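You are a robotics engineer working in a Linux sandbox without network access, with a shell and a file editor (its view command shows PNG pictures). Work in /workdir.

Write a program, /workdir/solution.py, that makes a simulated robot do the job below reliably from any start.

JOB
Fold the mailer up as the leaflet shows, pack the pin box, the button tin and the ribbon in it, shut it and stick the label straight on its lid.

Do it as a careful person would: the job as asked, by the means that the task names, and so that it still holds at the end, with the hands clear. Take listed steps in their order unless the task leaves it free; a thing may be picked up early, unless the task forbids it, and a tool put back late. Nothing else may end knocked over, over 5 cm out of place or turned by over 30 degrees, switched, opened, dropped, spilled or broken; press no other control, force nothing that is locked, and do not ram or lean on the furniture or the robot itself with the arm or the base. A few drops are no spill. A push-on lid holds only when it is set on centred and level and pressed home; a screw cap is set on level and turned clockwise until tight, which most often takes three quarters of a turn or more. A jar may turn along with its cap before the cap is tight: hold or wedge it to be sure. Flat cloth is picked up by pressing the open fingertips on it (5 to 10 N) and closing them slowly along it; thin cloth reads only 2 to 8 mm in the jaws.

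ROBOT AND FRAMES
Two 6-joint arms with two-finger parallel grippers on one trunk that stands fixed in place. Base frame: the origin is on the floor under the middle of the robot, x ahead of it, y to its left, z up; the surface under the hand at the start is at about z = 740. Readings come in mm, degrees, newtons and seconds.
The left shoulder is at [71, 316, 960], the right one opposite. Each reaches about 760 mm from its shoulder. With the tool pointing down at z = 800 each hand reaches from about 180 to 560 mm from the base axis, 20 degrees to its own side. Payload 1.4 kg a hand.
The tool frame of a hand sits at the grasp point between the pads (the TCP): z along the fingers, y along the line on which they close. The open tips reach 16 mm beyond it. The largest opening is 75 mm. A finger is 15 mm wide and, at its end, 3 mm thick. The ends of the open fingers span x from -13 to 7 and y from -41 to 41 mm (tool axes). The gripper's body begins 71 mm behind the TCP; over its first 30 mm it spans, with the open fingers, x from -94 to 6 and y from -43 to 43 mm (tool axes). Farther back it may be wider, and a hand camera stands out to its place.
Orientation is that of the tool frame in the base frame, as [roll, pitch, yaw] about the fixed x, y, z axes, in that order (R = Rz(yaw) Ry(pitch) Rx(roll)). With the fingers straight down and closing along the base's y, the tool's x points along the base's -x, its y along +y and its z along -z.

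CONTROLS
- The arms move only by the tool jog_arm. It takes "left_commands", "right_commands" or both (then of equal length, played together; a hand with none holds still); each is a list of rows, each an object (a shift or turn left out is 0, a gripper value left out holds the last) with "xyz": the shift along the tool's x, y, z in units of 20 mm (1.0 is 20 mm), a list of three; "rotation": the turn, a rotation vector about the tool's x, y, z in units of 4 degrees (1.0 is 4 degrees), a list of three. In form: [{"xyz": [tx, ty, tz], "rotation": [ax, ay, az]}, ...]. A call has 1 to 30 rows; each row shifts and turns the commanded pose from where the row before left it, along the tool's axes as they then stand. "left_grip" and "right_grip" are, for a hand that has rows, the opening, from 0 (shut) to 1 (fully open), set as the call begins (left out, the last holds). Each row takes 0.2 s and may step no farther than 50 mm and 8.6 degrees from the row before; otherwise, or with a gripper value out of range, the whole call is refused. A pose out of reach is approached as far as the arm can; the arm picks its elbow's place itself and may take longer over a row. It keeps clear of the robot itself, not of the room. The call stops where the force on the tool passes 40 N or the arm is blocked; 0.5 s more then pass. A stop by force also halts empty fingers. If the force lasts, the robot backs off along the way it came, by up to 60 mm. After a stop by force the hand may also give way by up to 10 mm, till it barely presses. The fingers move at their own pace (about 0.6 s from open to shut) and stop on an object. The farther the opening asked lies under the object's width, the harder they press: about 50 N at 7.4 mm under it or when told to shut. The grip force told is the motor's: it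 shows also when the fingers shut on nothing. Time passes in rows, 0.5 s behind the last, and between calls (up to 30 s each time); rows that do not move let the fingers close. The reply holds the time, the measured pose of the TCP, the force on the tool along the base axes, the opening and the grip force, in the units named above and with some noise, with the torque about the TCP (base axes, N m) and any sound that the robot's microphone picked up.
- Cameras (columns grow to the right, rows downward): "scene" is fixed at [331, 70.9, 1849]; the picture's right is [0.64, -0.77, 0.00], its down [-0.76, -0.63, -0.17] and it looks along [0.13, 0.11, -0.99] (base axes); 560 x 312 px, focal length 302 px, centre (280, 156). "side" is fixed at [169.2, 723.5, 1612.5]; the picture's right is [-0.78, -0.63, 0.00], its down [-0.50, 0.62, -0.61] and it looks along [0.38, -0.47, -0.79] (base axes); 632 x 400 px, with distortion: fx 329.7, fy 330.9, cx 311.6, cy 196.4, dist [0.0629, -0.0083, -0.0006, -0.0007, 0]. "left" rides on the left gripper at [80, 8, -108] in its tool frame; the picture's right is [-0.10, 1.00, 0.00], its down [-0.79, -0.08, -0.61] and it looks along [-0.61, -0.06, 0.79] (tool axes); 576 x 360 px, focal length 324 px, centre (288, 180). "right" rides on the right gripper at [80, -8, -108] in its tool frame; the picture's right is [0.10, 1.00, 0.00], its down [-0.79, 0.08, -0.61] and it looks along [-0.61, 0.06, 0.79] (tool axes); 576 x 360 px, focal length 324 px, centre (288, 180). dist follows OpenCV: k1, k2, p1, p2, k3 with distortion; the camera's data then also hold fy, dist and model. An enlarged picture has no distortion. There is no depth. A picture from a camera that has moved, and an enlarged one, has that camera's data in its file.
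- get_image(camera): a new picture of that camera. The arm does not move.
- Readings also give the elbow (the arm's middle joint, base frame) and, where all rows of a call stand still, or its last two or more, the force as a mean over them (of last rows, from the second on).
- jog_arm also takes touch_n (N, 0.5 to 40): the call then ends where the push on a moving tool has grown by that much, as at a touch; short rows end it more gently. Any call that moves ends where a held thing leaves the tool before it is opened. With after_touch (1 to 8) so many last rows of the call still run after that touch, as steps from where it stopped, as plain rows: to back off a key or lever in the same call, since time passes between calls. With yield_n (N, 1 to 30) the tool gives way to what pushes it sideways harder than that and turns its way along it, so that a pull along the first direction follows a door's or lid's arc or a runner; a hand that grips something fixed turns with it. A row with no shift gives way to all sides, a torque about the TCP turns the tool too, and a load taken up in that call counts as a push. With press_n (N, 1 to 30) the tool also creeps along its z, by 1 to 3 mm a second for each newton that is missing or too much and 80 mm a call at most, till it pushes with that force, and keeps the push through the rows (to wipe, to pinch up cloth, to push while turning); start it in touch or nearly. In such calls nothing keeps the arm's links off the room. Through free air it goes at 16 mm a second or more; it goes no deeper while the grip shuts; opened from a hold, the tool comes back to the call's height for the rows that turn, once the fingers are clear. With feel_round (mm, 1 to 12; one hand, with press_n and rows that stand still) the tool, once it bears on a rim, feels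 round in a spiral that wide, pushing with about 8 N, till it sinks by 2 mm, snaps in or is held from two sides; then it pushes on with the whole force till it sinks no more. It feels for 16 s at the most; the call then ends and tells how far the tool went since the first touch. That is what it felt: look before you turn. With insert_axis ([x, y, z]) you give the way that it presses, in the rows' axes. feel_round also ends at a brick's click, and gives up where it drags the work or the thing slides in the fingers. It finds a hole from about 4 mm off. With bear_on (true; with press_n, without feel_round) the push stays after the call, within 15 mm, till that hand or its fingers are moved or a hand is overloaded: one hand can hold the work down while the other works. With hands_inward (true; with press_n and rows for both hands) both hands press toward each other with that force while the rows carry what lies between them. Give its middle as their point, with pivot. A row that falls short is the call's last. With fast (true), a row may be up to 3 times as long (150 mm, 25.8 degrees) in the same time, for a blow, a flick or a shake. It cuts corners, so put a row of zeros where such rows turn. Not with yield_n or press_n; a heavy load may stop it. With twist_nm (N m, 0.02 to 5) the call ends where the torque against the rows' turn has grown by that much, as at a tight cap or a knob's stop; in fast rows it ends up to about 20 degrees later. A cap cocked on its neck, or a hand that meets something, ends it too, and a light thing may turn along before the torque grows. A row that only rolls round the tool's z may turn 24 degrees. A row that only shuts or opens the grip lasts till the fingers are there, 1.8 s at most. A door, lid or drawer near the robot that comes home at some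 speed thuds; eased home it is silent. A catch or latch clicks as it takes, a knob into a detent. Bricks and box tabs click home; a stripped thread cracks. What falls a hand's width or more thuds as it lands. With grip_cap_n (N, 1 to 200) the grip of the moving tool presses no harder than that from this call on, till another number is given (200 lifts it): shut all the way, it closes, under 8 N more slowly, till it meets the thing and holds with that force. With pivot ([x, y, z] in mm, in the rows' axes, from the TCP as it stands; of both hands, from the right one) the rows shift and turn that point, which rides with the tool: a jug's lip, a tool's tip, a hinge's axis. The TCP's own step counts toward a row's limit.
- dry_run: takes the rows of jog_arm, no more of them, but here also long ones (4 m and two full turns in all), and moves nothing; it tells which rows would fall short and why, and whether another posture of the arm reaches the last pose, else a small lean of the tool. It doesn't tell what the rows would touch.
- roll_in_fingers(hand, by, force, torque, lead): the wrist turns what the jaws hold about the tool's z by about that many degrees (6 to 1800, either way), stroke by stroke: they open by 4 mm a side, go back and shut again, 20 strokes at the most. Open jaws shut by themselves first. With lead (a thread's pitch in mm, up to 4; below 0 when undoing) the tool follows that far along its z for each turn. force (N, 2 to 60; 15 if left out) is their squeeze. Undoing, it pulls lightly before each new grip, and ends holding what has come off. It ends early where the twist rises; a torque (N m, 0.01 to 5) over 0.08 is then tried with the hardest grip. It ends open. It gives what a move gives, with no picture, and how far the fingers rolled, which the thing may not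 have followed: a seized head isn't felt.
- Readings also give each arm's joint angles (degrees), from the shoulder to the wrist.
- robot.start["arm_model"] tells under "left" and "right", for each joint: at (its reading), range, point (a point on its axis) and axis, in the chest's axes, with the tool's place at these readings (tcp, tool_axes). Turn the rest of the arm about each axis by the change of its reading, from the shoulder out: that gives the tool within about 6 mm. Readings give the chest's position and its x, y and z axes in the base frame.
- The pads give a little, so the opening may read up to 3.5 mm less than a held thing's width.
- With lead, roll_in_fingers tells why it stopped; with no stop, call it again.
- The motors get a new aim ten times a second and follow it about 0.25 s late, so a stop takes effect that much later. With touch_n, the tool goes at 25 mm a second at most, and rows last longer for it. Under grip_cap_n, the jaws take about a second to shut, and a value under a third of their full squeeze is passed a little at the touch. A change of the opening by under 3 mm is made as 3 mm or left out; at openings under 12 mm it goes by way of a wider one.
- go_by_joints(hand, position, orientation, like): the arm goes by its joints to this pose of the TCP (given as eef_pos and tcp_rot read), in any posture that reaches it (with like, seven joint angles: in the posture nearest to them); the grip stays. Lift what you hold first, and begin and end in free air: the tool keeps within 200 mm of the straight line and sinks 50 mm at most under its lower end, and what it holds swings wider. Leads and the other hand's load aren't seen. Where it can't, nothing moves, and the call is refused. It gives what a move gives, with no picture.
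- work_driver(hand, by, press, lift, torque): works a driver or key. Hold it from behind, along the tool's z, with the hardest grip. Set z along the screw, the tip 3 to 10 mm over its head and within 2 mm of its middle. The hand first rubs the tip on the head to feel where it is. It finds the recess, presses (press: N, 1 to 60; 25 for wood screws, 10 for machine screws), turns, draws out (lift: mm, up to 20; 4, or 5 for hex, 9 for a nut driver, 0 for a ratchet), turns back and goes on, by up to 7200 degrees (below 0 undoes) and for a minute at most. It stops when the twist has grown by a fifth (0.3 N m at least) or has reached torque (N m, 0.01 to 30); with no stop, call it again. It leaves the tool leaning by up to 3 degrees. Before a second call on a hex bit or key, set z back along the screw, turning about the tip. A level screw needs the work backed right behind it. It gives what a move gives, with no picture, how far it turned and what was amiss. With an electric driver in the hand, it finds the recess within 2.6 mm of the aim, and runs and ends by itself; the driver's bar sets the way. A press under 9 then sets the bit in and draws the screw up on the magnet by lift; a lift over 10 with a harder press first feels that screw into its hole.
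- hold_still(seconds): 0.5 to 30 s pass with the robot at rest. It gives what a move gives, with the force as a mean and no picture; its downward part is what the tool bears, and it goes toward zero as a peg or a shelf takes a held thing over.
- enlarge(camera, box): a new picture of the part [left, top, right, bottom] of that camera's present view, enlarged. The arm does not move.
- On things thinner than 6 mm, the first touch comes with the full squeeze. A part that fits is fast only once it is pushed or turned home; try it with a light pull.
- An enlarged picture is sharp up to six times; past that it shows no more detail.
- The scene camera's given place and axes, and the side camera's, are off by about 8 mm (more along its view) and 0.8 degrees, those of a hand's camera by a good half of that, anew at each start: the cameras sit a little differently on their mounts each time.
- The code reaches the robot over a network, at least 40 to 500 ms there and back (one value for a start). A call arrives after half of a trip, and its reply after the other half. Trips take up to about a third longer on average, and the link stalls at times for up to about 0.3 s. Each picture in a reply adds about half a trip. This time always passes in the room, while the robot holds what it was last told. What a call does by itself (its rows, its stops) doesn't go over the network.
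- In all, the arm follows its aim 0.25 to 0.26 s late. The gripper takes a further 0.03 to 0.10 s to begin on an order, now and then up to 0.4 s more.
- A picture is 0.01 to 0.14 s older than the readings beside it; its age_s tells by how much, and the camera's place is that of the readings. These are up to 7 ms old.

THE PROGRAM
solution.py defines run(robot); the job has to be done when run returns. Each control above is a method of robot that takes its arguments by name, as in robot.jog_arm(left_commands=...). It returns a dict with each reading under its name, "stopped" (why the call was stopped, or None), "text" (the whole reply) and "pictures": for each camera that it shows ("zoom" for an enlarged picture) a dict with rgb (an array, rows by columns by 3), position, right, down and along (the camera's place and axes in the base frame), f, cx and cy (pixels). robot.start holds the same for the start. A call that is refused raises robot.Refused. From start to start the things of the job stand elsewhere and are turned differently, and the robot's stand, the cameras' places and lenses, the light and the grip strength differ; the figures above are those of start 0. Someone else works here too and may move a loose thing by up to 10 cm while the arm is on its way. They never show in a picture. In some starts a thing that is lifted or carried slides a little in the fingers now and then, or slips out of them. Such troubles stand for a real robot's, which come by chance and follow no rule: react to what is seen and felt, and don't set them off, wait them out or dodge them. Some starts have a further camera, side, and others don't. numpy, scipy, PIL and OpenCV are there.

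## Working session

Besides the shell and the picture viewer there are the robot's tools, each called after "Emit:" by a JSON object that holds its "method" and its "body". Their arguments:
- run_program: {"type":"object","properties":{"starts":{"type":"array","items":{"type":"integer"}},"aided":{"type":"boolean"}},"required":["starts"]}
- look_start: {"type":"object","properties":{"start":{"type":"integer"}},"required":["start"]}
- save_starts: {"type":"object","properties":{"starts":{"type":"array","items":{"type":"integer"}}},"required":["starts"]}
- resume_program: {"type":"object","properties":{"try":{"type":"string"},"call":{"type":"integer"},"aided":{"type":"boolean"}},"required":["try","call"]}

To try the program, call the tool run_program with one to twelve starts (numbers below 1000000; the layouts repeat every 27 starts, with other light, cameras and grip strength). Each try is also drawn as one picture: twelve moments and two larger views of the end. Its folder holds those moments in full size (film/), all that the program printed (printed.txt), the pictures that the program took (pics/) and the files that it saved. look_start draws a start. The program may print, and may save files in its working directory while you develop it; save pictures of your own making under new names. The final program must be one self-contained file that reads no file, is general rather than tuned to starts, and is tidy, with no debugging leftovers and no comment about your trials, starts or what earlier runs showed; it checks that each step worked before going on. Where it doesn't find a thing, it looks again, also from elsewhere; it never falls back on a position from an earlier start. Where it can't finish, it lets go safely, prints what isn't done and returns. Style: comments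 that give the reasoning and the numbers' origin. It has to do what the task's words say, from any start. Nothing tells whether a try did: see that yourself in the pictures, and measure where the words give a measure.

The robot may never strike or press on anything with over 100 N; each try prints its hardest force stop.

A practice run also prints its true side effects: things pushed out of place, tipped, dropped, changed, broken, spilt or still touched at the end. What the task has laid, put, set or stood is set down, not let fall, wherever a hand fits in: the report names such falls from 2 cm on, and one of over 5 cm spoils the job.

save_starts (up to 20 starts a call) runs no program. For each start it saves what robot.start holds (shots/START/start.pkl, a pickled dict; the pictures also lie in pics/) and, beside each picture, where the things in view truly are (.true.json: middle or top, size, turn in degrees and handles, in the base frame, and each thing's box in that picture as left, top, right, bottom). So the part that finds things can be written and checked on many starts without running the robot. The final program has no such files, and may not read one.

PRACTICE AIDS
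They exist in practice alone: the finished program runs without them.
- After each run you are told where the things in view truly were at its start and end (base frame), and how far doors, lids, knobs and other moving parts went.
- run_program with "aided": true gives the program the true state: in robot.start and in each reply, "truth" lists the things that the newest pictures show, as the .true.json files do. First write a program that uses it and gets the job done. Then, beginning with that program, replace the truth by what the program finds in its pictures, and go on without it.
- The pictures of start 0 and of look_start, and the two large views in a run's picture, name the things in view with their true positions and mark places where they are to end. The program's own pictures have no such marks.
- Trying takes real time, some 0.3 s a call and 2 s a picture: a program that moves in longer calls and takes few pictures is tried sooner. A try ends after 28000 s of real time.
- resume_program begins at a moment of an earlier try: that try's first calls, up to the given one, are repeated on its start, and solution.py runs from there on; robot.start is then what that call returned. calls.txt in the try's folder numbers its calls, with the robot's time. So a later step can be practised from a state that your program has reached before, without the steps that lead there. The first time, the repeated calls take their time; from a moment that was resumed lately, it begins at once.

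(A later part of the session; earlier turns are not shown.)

```bash
cd /workdir && cat src/move.py src/fold.py | tail -c +29001; cat src/pack.py src/lid.py src/label.py src/main.py
```

```text
# ---------------------------------------------------------------------------------------------- packing

# Side by side (u), with room for a fingertip between them and for the lid's wings at the ends.
SLOTS = {'pin box': 54, 'button tin': -51, 'ribbon': 4}
GENTLE = 9              # N; several times what these things weigh, and far from denting them


def clasp(foot, toward, tilt, width, roll=0):
    """The jaws around a thing whose foot is at this place, their tips 2 mm above what it stands on."""
    point = (2 + 6 * sin(abs(tilt))) * Z + (2 - 6 * sin(tilt)) * way(toward)
    R = turn(way(toward), roll)
    return Key(foot + R @ point + width / 2 * sin(abs(roll)) * Z, R @ lean(toward, tilt, toward), width)


def put_keys(key, out):
    return [key.moved(out), key.moved(0.6 * out), key.moved(0.12 * out), key] + [key.moved(t * out, width=key.width + 6) for t in (0, 0.5, 1)]


class Pack(Step):
    """Takes an item into the mailer. If it cannot be gripped as that needs, it is first set down nearer by and turned."""
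    tries = 6

    def __init__(self, bench, name):
        super().__init__(bench, 'pack the ' + name)
        self.name, self.size, self.likely = name, ITEMS[name], {}

    def done(self):
        return self.name in self.bench.packed

    def look(self):
        super().look()
        find_items(self.bench, **self.likely)

    def picks(self, arms, tilts, turns):
        def make(turned, tilt):
            T = inv(self.bench.mailer.M) @ self.bench.things[self.name].T
            key = clasp(T[:3, 3], heading(T[:, 0]) + turned, tilt, self.size[turned % 180 == 0])
            opened = key.moved(0, width=min(75, key.width + 24))
            return [opened.moved(45 * Z), opened, key, key.moved(45 * Z)]

        turns = range(0, 360, 15) if self.size[0] == self.size[1] else turns
        return variants(arms, make, [self.name, 'board'], side=1, turned=dict.fromkeys(turns, 0), tilt=tilts)

    def puts_in_mailer(self, arm):
        """Only a hand that leans over the front wall fits in. Near a side wall it leans away from that too, as the
        fingers thicken upward; the thing then lands on its edge and settles by 5 mm."""
        def make(u, v, tilt, roll):
            key = clasp(vec(u, v, CARD + self.size[2] * taken(u)), -90 - (u / 4 + roll) / 3, tilt, self.size[1], u / 4 + roll)
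            return put_keys(key, 90 * unit(1.4 * Z - key.R[:, 2]))

        def taken(u):
            return any(abs(thing.T[0, 3] - u) < (thing.size[1] + self.size[1]) / 2 for thing in self.bench.packed.values())

        slots = {slot + off: abs(slot + off - SLOTS[self.name]) ** 0.5 / 2 + 12 * taken(slot + off)
                 for slot in SLOTS.values() for off in (0, -3, 3) if abs(slot + off) + self.size[1] / 2 < 74}
        return variants([arm], make, [self.name], side=1, u=slots, v=around(2, 5, 1, 1, 0.3), tilt=around(37, 4, 1, 1, 0.3), roll=around(0, 3, 1, 1))

    def puts_on_table(self, pick):
        """To a free place between the thing and the mailer, and turned so that it can be taken as packing needs it."""
        bench, M = self.bench, self.bench.mailer.M
        start = apply(inv(M), bench.things[self.name].T[:3, 3]) * vec(1, 1, 0)
        taken = np.vstack([thing.points for other, thing in bench.things.items() if other != self.name] + [bench.mailer.points(PANELS)])
        spots = [t * start + (1 - t) * vec(np.sign(start[0]) * u, 0, 0) for t in (0.1, 0.3, 0.5) for u in (150, 200, 250, 320)]
        spots = {tuple(spot): 0 for spot in spots if np.linalg.norm((taken - apply(M, spot))[:, :2], axis=1).min() > 55}

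        def make(spot, toward):
            return put_keys(clasp(vec(*spot), toward, pick.how['tilt'], pick.keys[2].width), 40 * Z)

        towards = around(-90, 20, 4, 4) if pick.how['turned'] % 180 == 0 else {-140: 0, -40: 0, -160: 1, -20: 1}
        return variants([pick.arm], make, [self.name], side=1, spot=spots, toward=towards)

    def attempt(self):
        def direct(arm):
            return bench.plan(self.picks([arm], around(37, 5, 2, 3, 1.5), (0, 180)))

        bench = self.bench
        # An arm that reaches far across the other's side has little strength and aim left.
        across = bench.things[self.name].T[1, 3] / 60
        score, arm = best_of([(direct(arm)[0] + max(0, arm.side * across), arm) for arm in bench.body.arms])
        staged = NO_PLAN
        if score > 12:
            for first, pick in bench.ranked(self.picks(bench.body.arms, around(18, 6, 6, 6, 0.3), (0, 90, 180, 270)), {}, 3):
                staged = best_of([staged] + [(12 + first + second, pick, put) for second, put in bench.ranked(self.puts_on_table(pick), {})])
        if staged[0] < score:
            note('staged', *staged[1:]) #dev
            return self.do(*staged[1:])
        put, = make_room(bench, lambda supposed: supposed.plan(self.puts_in_mailer(arm)))
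        self.do(*strokes_of(direct(arm)), put)

    def do(self, pick, put):
        bench, arm = self.bench, pick.arm
        bench.rest(bench.body.other(arm))
        bench.approach(pick)
        bench.body.settle(arm)
        T = bench.inspect(self.name, arm.name, bench.things[self.name].T, 10, 12)
        if T is None:
            raise Moved(f'the {self.name} was moved')
        bench.things[self.name] = Thing(T, self.size, 3)
        pick.revise()
        _, around_it, shut, up = pick.keys
        bench.poise(pick, around_it)
        bench.go(pick, *[shut] * 7, squeeze=75, grip_cap_n=GENTLE)
        if abs(arm.width - shut.width + 1) > 4:
            raise Trouble(f'the jaws missed the {self.name}')
        bench.go(pick, up, squeeze=75)
        del bench.things[self.name]
        self.likely = {self.name: put.keys[3].placed(bench.mailer.M, 1)[0] @ inv(shut.placed(bench.mailer.M, 1)[0]) @ T}
        planned = bench.mailer
        try:
            bench.begin(put, load=1)
        except Trouble:
            # Back to where it came from, rather than let it fall.
            pick.keys = [key.moved(0, carried=inv(bench.mailer.M) @ planned.M) for key in put_keys(shut, 45 * Z)]
            bench.approach(pick, load=1)
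            self.set_down(pick)
            raise
        self.set_down(put)

    def set_down(self, put):
        bench, keys = self.bench, put.keys
        for key in keys[1:3]:
            if put.arm.width < 8:
                raise Trouble(f'the {self.name} slipped out of the jaws')
            bench.poise(put, key, squeeze=75)
        bench.go(put, *[keys[3].moved(-2 * Z, push=-1.5 * Z)] * 2, mm=4, squeeze=75)
        peek(bench, f'down {keys[3].point}', put) #dev
        bench.go(put, *[keys[4].moved(-2 * Z, push=-1.5 * Z)] * 3, *keys[5:])


# ---------------------------------------------------------------------------------------------- shutting

class FoldWing(Step):
    """Shut fingers sweep a wing in. It has to stay within a few degrees of square, or it lands on the side wall or
    on the contents; its crease has no stop, so the last degrees are made in small steps."""
    NAME = 'right lid wing'

    def __init__(self, bench, arm):
        super().__init__(bench, f'fold the {arm.name} lid wing')
        self.arm, self.loose, self.most = arm, [on_side(self.NAME, arm.side)], 154

    def done(self):
        return self.bench.angle(self.NAME, self.arm.side) > 87 - self.made

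    def plan(self, bench):
        lid = np.clip(bench.angle('lid'), 0, 20)
        held = bench.supposing(angles={'lid': lid})
        crease = Crease(held.mailer, self.NAME, self.arm.side, 157, depth=10)

        def make(first, last, tilt, roll):
            def at(deg, radius, share=0):
                toward = np.interp(deg, [0, self.most], [first, last])
                key = crease.key(deg, radius, lean(toward, tilt, toward + roll))
                return key.moved(0, push=share * key.push)
            behind = at(crease.rest, 40).moved(-16 * crease.outward(crease.rest + 90))
            sweep = [at(deg, 41, 0.45) for deg in np.linspace(crease.rest, self.most - 6, 8)]
            home = [at(deg, radius).moved(0, angles={self.NAME: max(deg, 92)}) for deg, radius in ((125, 40), (95, 41), (65, 46))]
            return [behind.back(45), behind] + sweep + home + [home[-1].back(45)]

        strokes = variants([self.arm], make, [self.NAME], first=around(0, 10, 1, 1), last=around(-25, 10, 2, 1), tilt=around(60, 8, 2, 1), roll=around(0, 30, 3, 0))
        return held.plan_pair(strokes, lambda arm: by_lid(bench, arm, lid, 7))

    def do(self, stroke, holder):
        bench, keys, key = self.bench, stroke.keys, stroke.keys[9]
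        with bench.gripped(holder):
            crease = Crease(bench.mailer, self.NAME, stroke.side, 157, depth=10)
            bench.approach(stroke)
            bench.poise(stroke, keys[1])
            bench.go(stroke, *keys[2:10], mm=10)
            self.most += 4
            for _ in range(9):
                bench.follow_holder()
                short = self.most - crease.polar(bench.fingertip(stroke), key.R)[0]
                peek(bench, f'est {self.most - short:.0f}', stroke) #dev
                if short < 2:
                    break
                key = key.moved(0, push=key.push + np.clip(short / 12, 0.25, 0.8) * crease.outward(self.most + 80))
                bench.go(stroke, key, key)
            bench.body.wait(SETTING)
            bench.go(stroke, *keys[10:], mm=10)
            bench.expect({self.NAME: 93}, stroke.side)


def on_side_wall(arm):
    """Shut fingers press on the top of a side wall, leaning away from the lid's wing."""
    def make(v, toward, tilt):
        down = Key((92, v, 64 + 3 * sin(tilt)), lean(toward, tilt, toward - 90), 0).moved(-3 * cos(tilt) * X)
        return [down.back(45).moved(10 * Z), down.moved(6 * Z), down, down.moved(0, push=-18 * Z, angles={'lid': 60})]

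    return variants([arm], make, list(LATCHED) + ['right lid wing', 'lid'], v=around(-20, 12, 1, 1), toward=around(0, 12, 2, 0), tilt=around(45, 8, 1, 1))


class FoldFlap(Step):
    """The jaws turn the flap forward. The hand can go no lower than level, so the lid is bent back meanwhile."""
    loose = ('tuck flap', 'lid')

    def done(self):
        return self.bench.angle('tuck flap') > 62 - 3 * self.made

    def plan(self, bench):
        def make(u, slant, most):
            turned = [by_flap(u, 226, slant, -0.28 * deg, deg).moved(0, push=vec(0, 1, -2) * deg / 55) for deg in np.linspace(rest, most, 7)[1:]]
            first, last = by_flap(u, 226, slant, bench.angle('lid'), rest), by_flap(u, 226, slant, 0, stays(most))
            opened = [key.moved(0, width=30) for key in (first, last)]
            return [opened[0].back(55), opened[0], first] + turned + [last, opened[1], opened[1].back(50)]

        rest = bench.angle('tuck flap')
        strokes = variants(bench.body.arms, make, ['tuck flap'], u=around(10, 15, 0, 2), slant=around(8, 12, 0, 3), most=around(116, 8, 2, 0, 3))
        return bench.plan_pair(strokes, on_side_wall)

    def do(self, stroke, holder):
        bench, keys = self.bench, stroke.keys
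        with bench.pressed(holder):
            bench.approach(stroke)
            bench.poise(stroke, keys[1])
            bench.pinch(stroke, keys[2])
            bench.go(stroke, *keys[3:9], squeeze=CARD)
            bench.body.wait(SETTING)
            peek(bench, f'{keys[8].point}', stroke) #dev
            bench.go(stroke, keys[9], squeeze=CARD)
            bench.go(stroke, keys[10], *keys[10:])
            bench.expect(keys[-1].angles)


def astride(lid, flap, u, pitch, out=35):
    """One fingertip lies on the lid, 22 mm from the flap's crease, and the other that far out on the flap."""
    A, B = lid_frame(lid), lid_frame(lid, flap)
    a, b = apply(A, (u, 183, 0)), apply(B, (u, 205 + out, 0))
    roll = turn(X, max(-8, heading((a - b)[1:])))
    R = roll @ lean(0, pitch, 0)
    push = np.clip(lid / 20, 0, 2) * A[:3, 2] + max(0, flap - 70) / 20 * B[:3, 2]
    return Key(b + 6 * sin(pitch) * roll[:, 2], R, np.linalg.norm(a - b), finger_toward(R, -roll[:, 1]), push, {'lid': lid, 'tuck flap': flap})


def on_lid(lid, u, pitch, force):
    """The jaws are level, and the rear fingertip presses on the lid."""
    F, R = lid_frame(lid), lean(0, pitch, 0)
    return Key(apply(F, (u, 183, 0)) + 6 * sin(pitch) * Z, R, 40, finger_toward(R, Y), force * F[:3, 2], {'lid': lid, 'tuck flap': 180 - lid})


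class Shut(Step):
    """One finger brings the lid down while the other bends the flap in. The flap clears the front wall only when it is
    bent to 107 degrees, and reaches that wall with the lid at 57. A lid that is not tucked in springs up again."""
    others = [{'lid': lid, 'tuck flap': 72} for lid in (0, 25, 50)]

    def done(self):
        return self.bench.angle('lid') > 86

    def plan(self, bench):
        lid, flap = bench.angle('lid'), bench.angle('tuck flap')

        def make(**how):
            above = astride(lid, flap, out=28, **how).moved(8 * Z, push=0 * Z, width=62)
            keys = [above.moved(vec(0, -25, 50)), above, astride(max(lid, 8), 82, out=32, **how).moved(0, width=62)]
            steps = (20, 88), (32, 90), (44, 92), (45, 102), (46, 112), (47, 122), (55, 122), (63, 122)
            keys += [astride(max(lid, deg), bent, **how) for deg, bent in steps]
            home = [on_lid(max(lid, deg), force=force, **how) for deg, force in ((70, 3), (80, 4), (90, 5), (90, 14))]
            return (keys if lid < 65 else [home[0].back(45), home[0].back(8)]) + home + [home[-1].moved(z * Z, push=0 * Z) for z in (0, 45)]

        strokes = variants(bench.body.arms, make, ['tuck flap', 'front wall', 'lid'], u=around(0, 20, 0, 2), pitch=around(30, 8, 2, 2))
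        return bench.plan_pair(strokes, on_side_wall)

    def do(self, stroke, holder):
        bench, keys = self.bench, stroke.keys
        with bench.pressed(holder):
            bench.approach(stroke)
            bench.poise(stroke, keys[1])
            bench.go(stroke, keys[2], mm=8)
            if not bench.insist(stroke, *keys[3:-6], grip_cap_n=10):
                raise Trouble('the lid met something on its way down')
            for key in keys[-6:]:
                bench.go(stroke, key, mm=8)
                peek(bench, f'{key.point} {key.push}', stroke, key.finger) #dev
            bench.expect({'lid': 90, 'tuck flap': 90})


# ---------------------------------------------------------------------------------------------- the label

BITE = 13               # how far the jaws reach over the label's free end, of the 20 mm that overhang the feeder
DROOP = 4               # degrees by which it hangs below the line of the fingers


def by_label(F, y, z, dip, camera, width=0):
    """The fingers point along the label (its frame is F), dipping by dip; the arm does not reach it with level ones."""
    return Key(apply(F, (0, y, z)), F[:3, :3] @ turn(X, -dip) @ axes(Y, camera * X), width)


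def on_label(arms, places, width, **ranges):
    """The fingertips press on the label at each of these places (v), lifting in between."""
    def make(toward, tilt, roll):
        R = lean(toward, tilt, toward + roll)
        downs = [Key((0, v, LID_TOP + 6 * sin(tilt)), R, width) for v in places]
        keys = [key for down in downs for key in (down.moved(7 * Z), down, down.moved(0, push=-12 * Z), down, down.moved(7 * Z))]
        return [keys[0].back(45)] + keys + [keys[-1].back(45)]

    return variants(arms, make, ['lid'], **ranges)


def label_on_lid(bench):
    """The label's pose on the lid, or None if it is not seen there."""
    F = bench.mailer.M @ pose(LID_TOP * Z)
    for camera in ('scene', 'left', 'right'):
        T = bench.inspect('label', camera, F, 40)
        if T is not None:
            return inv(F) @ T


class LayLabel(Step):
    """One hand peels the label off the feeder and lays it on the lid, far end first. The other pins it down there,
    or its glue would keep it on the finger."""
    tries, laid = 3, False

    def done(self):
        return self.laid

    def look(self):
        super().look()
        self.laid = label_on_lid(self.bench) is not None

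    def takes(self, T):
        def make(dip, camera, T=T):
            F = inv(self.bench.mailer.M) @ T
            opened = by_label(F, BITE - 40, 0, dip, camera, 30)
            return [opened.back(45), opened] + [by_label(F, BITE - 40 + y, z, dip, camera) for y, z in ((0, 0), (5, 25), (14, 50), (0, 90))]

        strokes = variants(self.bench.body.arms, make, ['feeder'], side=1, dip=around(30, 5, 0, 6), camera={1: 0, -1: 0.5})
        for stroke in strokes:
            stroke.cost += max(0, stroke.arm.side * T[1, 3] / 40)
        return strokes

    @staticmethod
    def plan_laying(arm, camera, bench):
        def make(dip, camera, slip=np.eye(4)):
            F, free = pose(LID_TOP * Z), 80 - BITE
            touch = vec(38 - free * cos(dip + DROOP), free * sin(dip + DROOP))
            keys = [by_label(F, *place, dip, camera) for place in (touch + (0, 40), touch + (0, 8), touch, (BITE - 38, 19), (BITE - 41, 6))]
            keys = [key.moved(key.R @ slip[:3, 3], R=key.R @ slip[:3, :3]) for key in keys]
            return keys + [keys[-1].moved(vec(0, v, z), width=10) for v, z in ((0, 3), (-45, 8), (-50, 45))]

        def helpers(other):
            return on_label([other], (25, 2), 0, toward=around(35, 15, 2, 1), tilt=around(38, 8, 1, 1), roll=around(-40, 20, 1, 1))

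        return bench.plan_pair(variants([arm], make, ['lid', 'front wall', 'tuck flap'], side=1, dip=around(35, 5, 1, 4), camera={camera: 0}), helpers)

    def attempt(self):
        bench = self.bench
        T = find_label(bench, bench.things['feeder'].T @ pose(-31 * Y))
        take, = strokes_of(bench.plan(self.takes(T)))
        lay, helper = make_room(bench, functools.partial(self.plan_laying, take.arm, take.how['camera']))
        take.revise()
        self.lay(lay, helper, self.peel(take, T))

    def peel(self, take, T):
        """Gives the label's pose in the tool's frame."""
        bench, arm = self.bench, take.arm
        bench.rest(bench.body.other(arm))
        bench.approach(take)
        bench.body.settle(arm)
        T = bench.inspect('label', arm.name, T, 10, 10)
        if T is None:
            raise Moved('the label was moved')
        take.revise(T=T)
        _, around_it, shut, *peeling = take.keys
        bench.poise(take, around_it)
        bench.go(take, *[shut] * 4)
        bench.go(take, *peeling, mm=4)
        return inv(pose(0 * Z, axes(Y, take.how['camera'] * X))) @ pose(0 * Z, turn(X, -DROOP)) @ pose((40 - BITE) * Y)

    def lay(self, lay, helper, held):
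        bench, arm = self.bench, lay.arm
        for _ in range(3):
            try:
                bench.begin(lay, load=40)
                break
            except Moved:
                lay, helper = strokes_of(self.plan_laying(arm, lay.how['camera'], bench))
        bench.body.settle(arm)
        # Against the teal lid the label shows well, and with that how it really sits in the jaws.
        seen = (bench.inspect('label', camera, arm.now @ held, 14, 25) for camera in ('scene', helper.arm.name))
        T = next((T for T in seen if T is not None), None)
        if T is None:
            raise Trouble('the label is not in the jaws')
        lay.revise(slip=held @ inv(T) @ arm.now)
        bench.poise(lay, lay.keys[1])
        bench.go(lay, *lay.keys[2:5], mm=3)
        lpeek(bench, lay, 'down') #dev
        bench.approach(helper)
        bench.poise(helper, helper.keys[1])
        bench.go(helper, *helper.keys[2:9], mm=4)
        bench.go(lay, *[lay.keys[5]] * 3, lay.keys[6], mm=3)
        bench.go(lay, lay.keys[7])
        bench.go(helper, *helper.keys[9:], mm=8)


class PressLabel(Step):
    """Two fingertips press the label down from end to end."""
    tries, pressed, straight = 2, False, False

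    def done(self):
        return self.pressed and self.straight

    def look(self):
        super().look()
        T = label_on_lid(self.bench)
        self.straight = T is not None and abs(wrap(heading(T[:, 0]), 180)) < 8 and np.hypot(*T[:2, 3]) < 15

    def plan(self, bench):
        return bench.plan(on_label(bench.body.arms, (34, 22, 10, -2, -14, -25, -33), 30, toward={-90: 0}, tilt=around(10, 8, 1, 2), roll={0: 0}))

    def do(self, stroke):
        self.bench.begin(stroke)
        self.bench.poise(stroke, stroke.keys[1])
        self.bench.go(stroke, *stroke.keys[2:], mm=8)
        self.pressed = True


# ---------------------------------------------------------------------------------------------- the job

def leaflet(bench):
    """The steps, in the leaflet's order."""
    left, right = bench.body.arms
    # The back wall comes first, or the lid's weight tips the blank over; and once more, as it has to stand by itself.
    # The inner walls' edges are lifted before the front wall is in the way.
    walls = [FoldWall(bench, 'back wall', 76, 66), *[LiftEdge(bench, SIDE_PANELS[2], -28, [side]) for side in (1, -1)],
             FoldWall(bench, 'front wall', 64, 54), FoldWall(bench, 'back wall', 86, 79)]
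    ears = [FoldEar(bench, arm, name) for arm in (right, left) for name in ('right front ear', 'right back ear')]
    sides = [RaiseSide(bench, left), RaiseSide(bench, right), RollSide(bench, right), RollSide(bench, left)]
    lid = [FoldWing(bench, right), FoldWing(bench, left), FoldFlap(bench, 'fold the tuck flap'), Shut(bench, 'shut the lid')]
    label = [LayLabel(bench, 'lay the label on the lid'), PressLabel(bench, 'stick the label down straight')]
    return walls + ears + sides + [Pack(bench, name) for name in SLOTS] + lid + label


def run(robot):
    robot = Counting(robot); to_log() #dev
    robot.start = pickle.load(open('/workdir/runs/' + RESUME, 'rb'))['start'] if RESUME else robot.start #dev
    bench = Bench(Body(robot))
    bench, first = begin_dev(bench, robot) #dev
    steps = leaflet(bench)
    steps = steps[max(0, first):STOP] #dev
    try:
        get_ready(bench)
        while steps:
            checkpoint(bench, steps) #dev
            steps[0].achieve()
            steps.pop(0)
        checkpoint(bench, steps) #dev
        print('Done: the mailer is folded, packed, shut and labelled.')
    except (Trouble, robot.Refused) as trouble:
        print(f'Stopped: {trouble}.\nNot done:', ', '.join(dict.fromkeys(step.what for step in steps)))
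        with contextlib.suppress(Trouble, robot.Refused):
            bench.back_off()
            bench.rest(*bench.body.arms)
```

```bash
cd /workdir && cat src/fit.py src/find.py src/cal.py src/dev.py
```

```text
# ---------------------------------------------------------------------------------------------- seeing the folded mailer

class Rim:
    """Points along the blank's cut edges and creases, each with its panel and the direction across the edge."""
    CORNER = vec(230, 120)

    def __init__(self):
        self.names = list(PANELS)
        self.map = np.full((390, 460), 255, np.uint8)       # the panel that each square mm belongs to
        for i, panel in enumerate(PANELS.values()):
            cv2.fillPoly(self.map, [np.int32(panel.shape[:, :2] + self.CORNER + 0.5)], i)
        rows = []
        for shape in (OUTLINE, SLOT[::-1], [(-u, v) for u, v in SLOT]):
            for a, b in zip(np.array(shape), np.roll(shape, -1, 0)):
                n = round(np.linalg.norm(b - a) / 3)
                for p in a + np.outer((np.arange(n) + 0.5) / max(n, 1), b - a):
                    out = unit(b - a)[::-1] * [1, -1]
                    depth = [cv2.pointPolygonTest(np.float32(panel.shape[:, :2]), tuple(p - out), True) for panel in PANELS.values()]
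                    rows.append([*p, CARD / 2, *out, 0, np.argmax(depth)])
        cuts = len(rows)
        for i, panel in enumerate(list(PANELS.values())[1:], 1):
            ends = panel.shape[np.abs(panel.shape @ panel.out - panel.at) < 1] @ panel.axis
            rows += [[*(panel.hinge + t * panel.axis), *panel.out, i] for t in np.arange(ends.min() + 1.5, ends.max(), 3)]
        rows = np.array(rows)
        self.points, self.out, self.panel, self.cut = rows[:, :3], rows[:, 3:6], rows[:, 6].astype(int), np.arange(len(rows)) < cuts
        self.parent = np.array([self.names.index(panel.parent or 'floor') for panel in PANELS.values()])[self.panel]
        self.carries = np.eye(len(PANELS), dtype=bool)      # [panel, crease]: does that crease move the panel?
        for i, panel in enumerate(list(PANELS.values())[1:], 1):
            self.carries[i] |= self.carries[self.names.index(panel.parent)]

    def seen(self, mailer, eye):
        """Where a teal face ends as seen from eye: points, the direction away from the teal, and their panels."""
        frames = np.array(list(mailer.frames.values()))
        F = frames[self.panel]
        P = np.einsum('nij,nj->ni', F[:, :3, :3], self.points) + F[:, :3, 3]
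        out, before = (np.einsum('nij,nj->ni', G[:, :3, :3], self.out) for G in (F, frames[self.parent]))
        facing, cut = ((eye - P) * F[:, :3, 2]).sum(1, keepdims=True), ((eye - P) * out).sum(1, keepdims=True)
        front = F[:, :3, 2] * np.where(facing > 0, 1, -1)
        away = (np.abs(facing) * out - cut * front) / np.hypot(facing, cut)
        # Where the brown cut shows, teal card behind it ends there too. A crease is an edge if both its panels lie to one side.
        brown = self.cut & (cut[:, 0] > 0.5 * np.abs(facing[:, 0]))
        ridge = ~self.cut & ((before * away).sum(1) < 0)
        P, away, panel = (np.concatenate([a[self.cut], b[brown], c[ridge]]) for a, b, c in (
            (P + front * CARD / 2, P - front * CARD / 2, P - away * CARD / 2), (away, -away, -away), (self.panel,) * 3))
        free = np.ones(len(P), bool)
        for i, back in enumerate(map(inv, frames)):
            p, e = apply(back, P) - CARD / 2 * Z, apply(back, eye) - CARD / 2 * Z
            behind = np.flatnonzero((p[:, 2] * np.sign(e[2]) < -2) & (panel != i))
            hit = (p[behind] + (e - p[behind]) * p[behind, 2:] / (p[behind, 2:] - e[2]))[:, :2] + self.CORNER + 0.5
            free[behind] &= self.map[tuple(np.int32(np.clip(hit, 0, (459, 389))).T[::-1])] != i
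        return P[free], away[free], panel[free]

    def match(self, mailer, camera, pic, scale):
        """For each edge point of the picture: the rim's point that is most like it, its miss in mm, and how far to trust it."""
        R, eye = camera[:3, :3], camera[:3, 3]
        P, away, panel = self.seen(mailer, eye)
        c, m = (P - eye) @ R, away @ R
        rays, normals = pic.edges
        depth, weight = c[:, 2].mean(), 6 + 2 * scale
        tree = cKDTree(np.c_[depth * c[:, :2] / c[:, 2:], weight * m[:, :2] / np.linalg.norm(m[:, :2], axis=1, keepdims=True)])
        far, i = tree.query(np.c_[depth * rays[:, :2], weight * normals])
        miss = (m[i] * (c[i] - rays * c[i, 2:])).sum(1)
        return P[i], away[i], panel[i], miss, (far < 3 + 2.5 * scale) / (1 + (miss / scale) ** 2) ** 2

    def agreement(self, mailer, cameras, pics, scale):
        """How many edge points agree, less one for each 25 pixels of card left out or of wood covered."""
        total = 0
        for camera, pic in zip(cameras, pics):
            covered = np.zeros(pic.evidence.shape, np.uint8)
            for name, F in mailer.frames.items():
                c = apply(inv(camera) @ F, PANELS[name].shape)
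                cv2.fillPoly(covered, [np.int32(pic.centre + pic.f * c[:, :2] / np.maximum(c[:, 2:], 20))], 1)
            wrong = (pic.evidence > 0).sum() - pic.evidence[covered > 0].sum()
            total += self.match(mailer, camera, pic, scale)[-1].sum() - wrong / 25
        return total

    def fit(self, guess, doubts, pics, scales=(24, 14, 8, 4, 2, 1.2)):
        """Move the mailer, its creases and the cameras till the rim lies on the edges seen.

        doubts are the expected errors of guess: x, y, yaw, then each panel's angle.
        Gives how many edge points agree, the mailer and the cameras' poses."""
        n = len(doubts)
        spread = np.concatenate([doubts] + [pic.doubts for pic in pics])
        x = np.zeros(len(spread))
        for scale in np.repeat(scales, 3):
            M = shifted(guess.M @ pose(0 * Z, turn(Z, x[2])), vec(x[0], x[1], 0))
            mailer = Mailer(M, {name: guess.angles[name] + change for name, change in zip(self.names, x[3:n])})
            hinges = [(M[:3, 3], Z)] + [(apply(F, PANELS[name].hinge), F[:3, :3] @ PANELS[name].axis) for name, F in mailer.frames.items()]
            at, axis = map(np.array, zip(*hinges))
            A, b, cameras = np.diag(spread ** -2), -x * spread ** -2, []
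            for k, pic in enumerate(pics):
                own = slice(n + 6 * k, n + 6 * k + 6)
                cameras.append(pic.T @ nudge(x[own]))
                R, eye = cameras[k][:3, :3], cameras[k][:3, 3]
                P, away, panel, miss, trust = self.match(mailer, cameras[k], pic, scale)
                J = np.zeros((len(P), len(x)))
                J[:, :2] = away[:, :2]
                J[:, 2:n] = np.radians(cross(P, away) @ axis.T - away @ cross(axis, at).T)
                J[:, 3:n] *= self.carries[panel]
                J[:, own] = -np.c_[away @ R, np.radians(cross(P - eye, away) @ R)]
                # Neighbouring points share their errors, so each counts for a fraction only.
                JW = J.T * trust / (2 + 1.2 * scale) ** 2
                A, b = A + JW @ J, b - JW @ miss
            x += np.linalg.solve(A, b)
        return self.agreement(mailer, cameras, pics, 2), mailer, cameras

    def search(self, guesses, pics, loose):
        """As fit, from the best of the guesses; the mailer may have been moved far, and the creases named in loose may
        have any angle. Gives the mailer and the share of the edges seen that it explains."""
        doubts = np.r_[15, 15, 6, [6 if name in loose else 1.5 for name in self.names]]
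        edges = max(300, sum(len(pic.edges[0]) for pic in pics))
        better = functools.partial(max, key=lambda found: found[0])
        best = better([self.fit(guess, doubts, pics) for guess in guesses])
        for guess in (guesses[0].folded({'floor': deg}) for deg in (0, guesses[0].angles['back wall'])):
            if best[0] > 0.35 * edges:
                break
            middle = guess.points(PANELS).mean(0)
            card = np.argwhere(largest(pics[0].evidence > 0))[::9, ::-1]
            shift = pics[0].on_level(card, middle[2]).mean(0) - middle if len(card) else 0 * Z
            for M in [guess.M] + [shifted(about(middle, Z, yaw) @ guess.M, shift) for yaw in (0, 20, -20, 40, -40)]:
                best = better(best, self.fit(Mailer(M, guess.angles), doubts, pics))
        for name in loose:
            _, mailer, cameras = best
            others = [mailer.folded({name: deg}) for deg in range(-20, 125, 10) if abs(deg - mailer.angles[name]) > 7]
            scores = [self.agreement(other, cameras, pics, 7) for other in others]
            if max(scores) > self.agreement(mailer, cameras, pics, 7) + 2:
                found = self.fit(others[np.argmax(scores)], doubts, pics, (8, 4, 2, 1.2))
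                best = found if found[0] > best[0] + 6 else best
        return best[1], best[0] / edges


RIM = Rim()


# ---------------------------------------------------------------------------------------------- seeing the other things

ITEMS = {'pin box': (56, 36, 16), 'button tin': (45, 45, 16), 'ribbon': (48, 48, 16)}
SIZES = {**ITEMS, 'label': (55, 80, 0), 'board': (100, 230, 8), 'feeder': (120, 142, 75)}
# What each thing has more of than its surroundings, from the logarithms of red, green and blue: these keep their
# differences in light and shadow. The clipping leaves out the wood's own yellow and the card's blue.
MARKS = {'pin box': lambda r, g, b: np.maximum((r + g) / 2 - b, 0.5),
         'button tin': lambda r, g, b: np.maximum(b - g, 0.05),
         'ribbon': lambda r, g, b: np.minimum(r, b),
         'label': lambda r, g, b: np.minimum(r, b),
         'board': lambda r, g, b: b - r}
CLEARLY = 0.42          # in a close-up, this share of its outline stands out if the thing is there


class Outline:
    """Finds a thing of known size that stands on the plane of the frame F, by the contrast across its outline."""

    def __init__(self, name, pic, F):
        self.pic, self.F, self.size, self.mark = pic, F, vec(*SIZES[name]), MARKS[name](*pic.logs)
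        self.round = self.size[0] == self.size[1]
        self.wall = self.size[2] * (name in ('pin box', 'button tin'))      # these two have their colour on their sides too
        if self.round:
            self.out = np.array([way(deg) for deg in range(0, 360, 9)])
            self.points = self.out * self.size / 2
        else:
            self.out = np.repeat([X, Y, -X, -Y], 10, axis=0)
            self.points = (self.out + cross(self.out, Z) * np.tile(np.linspace(-0.85, 0.85, 10), 4)[:, None]) * self.size / 2

    def shown(self, pts):
        px = self.pic.pixels(apply(self.F, pts)) - 0.5
        return ndimage.map_coordinates(self.mark, [px[..., 1], px[..., 0]], order=1, mode='nearest')

    def scores(self, poses, step):
        """For each x, y, yaw: the share of the outline that stands out over this step (mm)."""
        c, s = (f(poses[:, 2])[:, None, None] for f in (cos, sin))
        pts, out = (c * a - s * cross(a, Z) for a in (self.points, self.out))
        pts = pts + poses[:, None] * vec(1, 1, 0) + self.size[2] * Z
        pts -= self.wall * Z * (((apply(inv(self.F), self.pic.T[:3, 3]) - pts) * out).sum(2, keepdims=True) > 0)
        contrast = self.shown(pts - step * out) - self.shown(pts + step * out)
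        return (contrast / (np.abs(contrast) + 0.15)).mean(1)

    def refine(self, x, reach, sway=90):
        """The best x, y, yaw within reach (mm) and sway (degrees) of x, and its score."""
        for step in (5, 2.5, 1.2, 0.5):
            turned = np.degrees(2 * step / self.size.max())
            grid = [by * np.arange(-np.ceil(far / by), np.ceil(far / by) + 1) for far, by in ((reach, step), (reach, step), (sway * (not self.round), turned))]
            poses = x + np.array(list(itertools.product(*grid)))
            x, reach, sway = poses[self.scores(poses, max(step, 1.5)).argmax()], 1.5 * step, 1.5 * turned
        return x, self.scores(x[None], 3)[0]

    def candidates(self, *reach, count=3):
        """Likely poses within reach (along x and y) of the frame's origin, the best first."""
        poses = np.array(list(itertools.product(*[np.arange(-far, far + 1, 7.0) for far in reach], [0])))
        scores = np.max([self.scores(poses + yaw * Z, 9) for yaw in ([0] if self.round else (0, 45, 90, 135))], axis=0)
        found = []
        for _ in range(3 * count):
            best = poses[scores.argmax()]
            scores[np.linalg.norm(poses - best, axis=1) < 40] = -9
            found.append(self.refine(best, 10))
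        return [x for x, score in sorted(found, key=lambda pair: -pair[1])[:count] if score > CLEARLY / 3]

    def placed(self, x):
        return self.F @ pose(x * vec(1, 1, 0), turn(Z, x[2]))


def largest(mask):
    _, parts, stats, _ = cv2.connectedComponentsWithStats(np.uint8(mask))
    return np.uint8(parts == 1 + np.argmax(np.r_[stats[1:, 4], 0]))


def table_and_leaflet(pic, M):
    """The corners of the table as far as it shows, and the foot of the leaflet, which leans back behind the blank."""
    r, g, b = pic.logs
    card, k = largest(pic.tealness()[0] > 0.2), np.ones((3, 3), np.uint8)
    beside = (cv2.dilate(card, k, iterations=8) > cv2.dilate(card, k, iterations=2)) & (r - b > 0.3)
    warm, bright = np.median((r - b)[beside]), np.median(g[beside])
    wood = cv2.morphologyEx(np.uint8((r - b > warm - 0.2) & (g > bright - 0.3)), cv2.MORPH_OPEN, k)
    flat = pic.on_level(np.dstack(np.meshgrid(*map(np.arange, pic.size))) + 0.5, TABLE)
    table = cv2.convexHull(np.float32(flat[largest(wood | cv2.dilate(card, k, iterations=2)) > 0][:, :2]))
    paper = (r - b < warm - 0.17) & (r > g - 0.06) & (g > bright - 0.25) & (flat[..., 0] > M[0, 3] + 100) & (np.abs(flat[..., 1] - M[1, 3]) < 600)
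    sheet = flat[largest(cv2.morphologyEx(np.uint8(paper), cv2.MORPH_OPEN, k)) > 0]
    if len(sheet) < 500:
        return table, None
    corners = cv2.approxPolyDP(cv2.convexHull(np.float32(sheet[:, :2])), 9, True)[:, 0]
    feet = [on_table(*(a + c) / 2, heading(c - a)) for a, c in zip(corners, np.roll(corners, -1, 0)) if a[1] - c[1] > 200]
    return table, min(feet, key=lambda T: T[0, 3], default=None)


# ---------------------------------------------------------------------------------------------- getting ready

def view_postures(bench, arm, count=9):
    """Postures in which the hand's camera shows much of the blank's outline, with the joints as unlike as can be."""
    rng, found, M, space = np.random.default_rng(0), [], bench.mailer.M, bench.space(bench.mailer)
    for _ in range(5000):
        T = pose(apply(M, rng.uniform([-130, -110, 105], [130, 110, 180])), lean(*rng.uniform(0, [360, 48, 360])))
        eye, sight = apply(T, LENS), T[:3, :3] @ vec(-0.45, 0, 0.89)
        hit = apply(inv(M), eye + sight * (TABLE - eye[2]) / sight[2])
        if sight[2] < -0.6 and np.hypot(hit[0], hit[1] - 40) < 100 and eye[2] > TABLE + 215 and len(found) < 80:
            q, left = arm.solve(T)
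            if left < 0.5 and arm.room(q) > 6 and min(space.margins(Shape(arm, q, 75)).values()) > 12:
                found.append(q)
    if len(found) < count:
        raise Trouble(f'the {arm.name} hand cannot get a view of the blank')
    qs, chosen = np.array(found) / vec(15, 15, 25, 20, 20, 60), [0]
    while len(chosen) < count:
        chosen.append(np.argmax(np.linalg.norm(qs[:, None] - qs[chosen], axis=2).min(1)))
    return sorted((found[i] for i in chosen), key=lambda q: q[5])


def find_blank(bench, blank):
    """The flat blank, the table and the leaflet, as the scene camera has them."""
    for camera in bench.viewpoints():
        if camera == 'scene':
            pic = bench.body.look(camera)
            M, share = blank.find(pic)
            if share > 0.65:
                bench.table, foot = table_and_leaflet(pic, M)
                bench.widen(*[y for y in range(-900, 900, 10) if bench.on_top(450, y)])
                if foot is not None:
                    bench.things['leaflet'] = Thing(foot @ pose(10 * Y, turn(X, -25)), (520, 10, 330), 16)
                return M
    raise Trouble('the flat mailer is nowhere to be seen')


def calibrate(bench):
    """The readings are degrees off, the scene camera by centimetres. The flat blank is a known target for both."""
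    body, blank = bench.body, Blank()
    bench.mailer = Mailer(find_blank(bench, blank))
    for _ in range(3):
        bench.rest(*body.arms)
        bench.mailer, views = Mailer(find_blank(bench, blank)), {arm: [] for arm in body.arms}
        for arm in body.arms:
            for q in view_postures(bench, arm):
                bench.travel(arm, q, 75)
                body.wait()
                views[arm].append(body.look(arm.name))
            bench.rest(arm)
        unmoved = np.dot(gap(bench.mailer.M, find_blank(bench, blank)), (1, 3)) < 8
        M, errors, misfit = adjust(blank, views, bench.mailer.M)
        print('calibrated', unmoved, M[:2, 3].round(1), round(heading(M[:, 0]), 1), round(misfit, 2)) #dev
        if unmoved and misfit < 2.5:
            break
    else:
        raise Trouble('the views of the flat mailer do not agree')
    for arm, e in zip(views, errors):
        arm.offset, arm.mount, arm.base = arm.corrected(e)
    pic = body.close_up('scene', bench.mailer.points(PANELS))
    bench.mailer, pic.doubts = Mailer(M), vec(8, 8, 16, 1, 1, 1)
    _, _, (body.overhead,) = RIM.fit(bench.mailer, np.full(len(PANELS) + 3, 1e-3), [pic])
    calibrated(bench, pic, _) #dev
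    find_blank(bench, blank)


def find_label(bench, likely=None):
    """The label's pose, with y toward the end that is still on the feeder: the free one faces the worker."""
    T = bench.find('label', likely)
    T = T @ pose(0 * Z, turn(Z, 180 * (T[0, 1] < 0)))
    bench.things['feeder'] = Thing(T @ pose(vec(0, 31, -SIZES['feeder'][2])), SIZES['feeder'])
    bench.widen(*bench.things['feeder'].T[1, 3] + (-150, 150))
    return T


def find_items(bench, **likely):
    """Each item, on the table or in the mailer."""
    known = {name: thing.T for name, thing in bench.things.items()} | {name: bench.mailer.M @ thing.T for name, thing in bench.packed.items()}
    for name, size in ITEMS.items():
        T = bench.find(name, (known | likely).get(name))
        bench.things.pop(name, None)
        bench.packed.pop(name, None)
        if np.isclose(T[2, 3], TABLE + CARD):
            bench.packed[name] = Thing(inv(bench.mailer.M) @ T, size, 3)
        else:
            bench.things[name] = Thing(T, size, 3)
            bench.widen(*T[1, 3] + (-100, 100))


def find_board(bench):
    """It lies under the row of items."""
    a, b = max(itertools.combinations([bench.things[name].T[:3, 3] for name in ITEMS], 2), key=lambda pair: np.linalg.norm(pair[0] - pair[1]))
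    outline = Outline('board', bench.body.look('scene'), on_table(*(a + b)[:2] / 2, heading(b - a) + 90))
    x, score = outline.refine(np.zeros(3), 50, 30)
    inspected(bench, 'board', 'scene', outline, x, score) #dev
    bench.things['board'] = Thing(outline.placed(x * (score > 0.3)), SIZES['board'], 4)


def get_ready(bench):
    calibrate(bench)
    find_label(bench)
    find_items(bench)
    find_board(bench)
    for name, size in ITEMS.items():
        bench.things[name] = Thing(bench.standing(name, bench.things[name].T), size, 3)
    bench.ground = TABLE

import pickle, os, sys
DIGITS = 0; WANT = ['F', 'B']
np.set_printoptions(suppress=True, precision=1, linewidth=200)
class Counting:
    def __init__(self, robot): self.r, self.n, self.start, self.Refused = robot, 0, robot.start, robot.Refused
    def __getattr__(self, k):
        f = getattr(self.r, k)
        def g(**kw):
            self.n += 1
            self.last = f(**kw)
            for t in self.last.get('truth', []): TRUTH[t['name']] = t
            if k in ('jog_arm', 'hold_still', 'go_by_joints'):
                for l in self.last['text'].splitlines():
                    if not (l.startswith(('time', 'chest', 'stops so')) or 'joints allow' in l or any(l.split(':')[0].endswith(e) for e in ('eef_pos', 'tcp_rot', 'force', 'moment', 'width', 'angles', 'elbow'))): print(f'   ({self.n})', l[:250])
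            return self.last
        return g
def save(body, tag, **kw):
    r = body.robot; body.wait(); body.robot = None
    pickle.dump(dict(body=body.__dict__ and {k: v for k, v in body.__dict__.items() if k not in ('left', 'right', 'arms')}, left=body.left.__dict__ | {'chain': body.left.chain.__dict__}, right=body.right.__dict__ | {'chain': body.right.chain.__dict__}, n=r.n, start=r.start, **kw), open(f'{tag}.pkl', 'wb'))
    body.robot = r
    print('SAVED', tag, 'call', r.n)
def load(robot, path):
    d = pickle.load(open(path, 'rb'))
    r = Counting(robot); r.n = d['n']; r.start = d['start']
    body = Body(r); body.__dict__.update(d['body']); body.robot = r
    for a in body.arms:
        ch = a.chain; ch.__dict__.update(d[a.name]['chain']); a.__dict__.update(d[a.name]); a.chain = ch
    return body, d
SHORT = {'floor': 'tip', 'front wall': 'F', 'back wall': 'B', 'lid': 'LID', 'tuck flap': 'T', 'right front ear': 'rfe', 'left front ear': 'lfe', 'right back ear': 'rbe', 'left back ear': 'lbe', 'right outer wall': 'RO', 'left outer wall': 'LO', 'right wall top': 'RT', 'left wall top': 'LT', 'right inner wall': 'RI', 'left inner wall': 'LI', 'right lid wing': 'rw', 'left lid wing': 'lw'}
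def true_M(seen):
    a = seen['mailer']; ang = {k: seen['mailer ' + k]['now'] for k in PANELS if 'mailer ' + k in seen}
    def known(k): return k == 'floor' or (k in ang and known(PANELS[k].parent))
    ks = [k for k in ang if known(PANELS[k].parent)]; m = Mailer(np.eye(4), ang)
    def res(x):
        M = on_table(*x); out = [x - vec(*a['centre'][:2], a['yaw'])]
        for k in ks:
            F = M @ m.frames[PANELS[k].parent]; e = apply(inv(F), seen['mailer ' + k]['pivot']) - PANELS[k].hinge
            out.append([e @ PANELS[k].out] + ([e @ PANELS[k].axis] if 'ear' not in k and 'wing' not in k else []))
        return np.concatenate(out)
    return on_table(*least_squares(res, vec(*a['centre'][:2], a['yaw']), loss='soft_l1').x)
def why(s, **kw):
    for k, v in kw.items(): s.why[k] = min(v, s.why.get(k, 99))
def note(what, *strokes):
    for s in strokes: print('  *', what, s.arm.name, s.side, str(getattr(s, 'info', {k: np.round(v).astype(int).tolist() for k, v in s.how.items()})).replace('\n', '').replace('.', '').replace('  ', '').replace("'", ''), ' '.join(f'{k}:{v:.0f}' for k, v in s.why.items() if v < 10))
import time; T0 = time.time(); TRUTH = {}; CORR = np.eye(4); PEEK = True; STOP = None; RESUME = None
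def announce(step): print(f'== {step.what} #{step.made} call {step.bench.body.robot.n} real {time.time() - T0:.0f} cpu {time.process_time():.0f}')
def angles_text(seen): return ' '.join(f"{v}={seen['mailer ' + k]['now']:.0f}" for k, v in SHORT.items() if 'mailer ' + k in seen and abs(seen['mailer ' + k]['now']) >= 1.5)
def peek(bench, tag, stroke=None, finger=0, at=(0, 30, 50), size=150):
    body, M = bench.body, bench.mailer.M; r = body.robot; s = ''
    if stroke: tag += f' tip {bench.fingertip(stroke, finger)} w {stroke.arm.width} f {M[:3, :3].T @ stroke.arm.felt * vec(stroke.side, 1, 1)}'
    if PEEK:
        cam = 'side' if 'side' in r.start['pictures'] else 'scene'
        pic = Picture(r.start['pictures'][cam]); p = apply(M, at)
        c = pic.pixels(p); s = size * pic.f / np.linalg.norm(p - pic.T[:3, 3]); k = pic.size[0] / pic.size[1]
        rep = r.enlarge(camera=cam, box=[int(v) for v in np.clip([c[0] - s * k, c[1] - s, c[0] + s * k, c[1] + s], 0, np.tile(pic.size, 2))])
        seen = {t['name']: t for t in rep.get('truth', [])}; s = angles_text(seen)
        if 'mailer' in seen:
            m = seen['mailer']; e = inv(M) @ CORR @ true_M(seen); s += f" | M {e[0, 3]:.1f} {e[1, 3]:.1f} {heading(e[:, 0]):.1f}" + (f" tilt {m['tilt']}" if m['tilt'] else '')
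    print(f'  [{r.n}] {tag}: {s}', body.heard[-40:])
def lpeek(bench, stroke, tag): peek(bench, tag, stroke, size=80)
def true_things(th, C=np.eye(4)):
    at = lambda n, z=0: C @ shifted(on_table(*th[n]['centre'][:2], th[n]['yaw']), z * Z)
    out = {n: Thing(at(n, 8), ITEMS[n], 3) for n in ITEMS}
    a, b = (vec(*th[n]['centre']) for n in ('button tin', 'ribbon'))
    out['board'] = Thing(C @ on_table(*(a + b)[:2] / 2, heading(b - a) + 90), (100, 230, 8), 4)
    out['feeder'] = Thing(at('label') @ pose(31 * Y), SIZES['feeder'])
    return out
def things_of(i, C=np.eye(4)):
    import json, glob
    return true_things({t['name']: t for t in json.load(open(glob.glob(f'/workdir/shots/{i}/pics/*scene.true.json')[0]))['things']}, C)
def true_mailer(guess):
    return Mailer(CORR @ true_M(TRUTH), {**guess.angles, 'floor': TRUTH['mailer']['tilt'] or 0, **{k: TRUTH['mailer ' + k]['now'] for k in SHORT if 'mailer ' + k in TRUTH}})
def compare(m, t):
    e = inv(t.M) @ m.M
    return f"err {e[0, 3]:.1f} {e[1, 3]:.1f} {heading(e[:, 0]):.1f} | " + ' '.join(f'{v}={m.angles[k]:.0f}' + (f'({t.angles[k]:.0f})' if abs(m.angles[k] - t.angles[k]) > 2.5 else '') for k, v in SHORT.items() if max(abs(m.angles[k]), abs(t.angles[k])) > 3)
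def slim(p): return {k: v for k, v in p.__dict__.items() if k not in ('edges', 'evidence', 'logs')}
def surveyed(bench, guesses, loose, pics, share):
    t = true_mailer(bench.mailer) if 'mailer' in TRUTH else bench.mailer; n = bench.body.robot.n
    pickle.dump(dict(guess=(guesses[0].M, guesses[0].angles), others=[g.angles for g in guesses[1:]], true=(t.M, t.angles), found=(bench.mailer.M, bench.mailer.angles), loose=loose, pics=[slim(p) for p in pics]), open(f'v{n:04d}.pkl', 'wb'))
    text = compare(bench.mailer, t)
    print(f'  <{n}> {share:.2f} at {bench.mailer.M[:2, 3].round()} {heading(bench.mailer.M[:, 0]):.0f}', text if len(pics) > 2 else text.split('|')[0])
    for k in [k for k in TRUTH if k.startswith('mailer ')]: del TRUTH[k]
def inspected(bench, name, camera, outline, x, score):
    T, t, e = outline.placed(x), TRUTH.get('parts board' if name == 'board' else name), ''
    if t: e = f"err {(T[:3, 3] - apply(CORR, t['centre']))[:2]} {wrap(heading(T[:, 0]) - t['yaw'] - heading(CORR[:, 0]), 180) * (not outline.round):.1f}"
    pickle.dump(dict(name=name, F=outline.F, x=x, pic=slim(outline.pic), true=t and apply(CORR, t['centre'])), open(f'i{bench.body.robot.n:04d}.pkl', 'wb'))
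    print(f'  ({bench.body.robot.n}) {name} {camera} {score:.2f} at {T[:3, 3].round()} by {x}', e)
def calibrated(bench, pic, m):
    global CORR
    if 'mailer' in TRUTH: CORR = bench.mailer.M @ inv(true_M(TRUTH))
    print('scene', round(RIM.agreement(bench.mailer, [bench.body.overhead], [pic], 2) / len(pic.edges[0]), 2), (inv(pic.T) @ bench.body.overhead)[:3, 3], 'corr', apply(CORR, bench.mailer.M[:3, 3]) - bench.mailer.M[:3, 3], round(heading(CORR[:, 0]), 2))
def checkpoint(bench, steps):
    k = len(leaflet(bench)[:STOP]) - len(steps); f = lambda d: {n: (t.T, t.size, t.berth) for n, t in d.items()}
    save(bench.body, f'k{k:02d}', k=k, M=bench.mailer.M, angles=bench.mailer.angles, things=f(bench.things), packed=f(bench.packed), table=bench.table, span=bench.span, corr=CORR)
def begin_dev(bench, robot):
    global CORR, get_ready
    if not RESUME: return bench, 0
    body, d = load(robot.r, '/workdir/runs/' + RESUME); bench = Bench(body); bench.ground = TABLE
    bench.mailer, bench.table, CORR = Mailer(d['M'], d['angles']), d['table'], d['corr']
    bench.things, bench.packed = ({n: Thing(*v) for n, v in d[k].items()} for k in ('things', 'packed'))
    bench.span = d['span']
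    get_ready = lambda bench: None
    return bench, d['k']
def to_log():
    import builtins
    global print
    def print(*a):
        with open('log.txt', 'a') as f: builtins.print(*a, file=f)
        if str(a[0]).startswith(('Done', 'Stopped')): builtins.print(str(a[0]).split('\n')[0])
```

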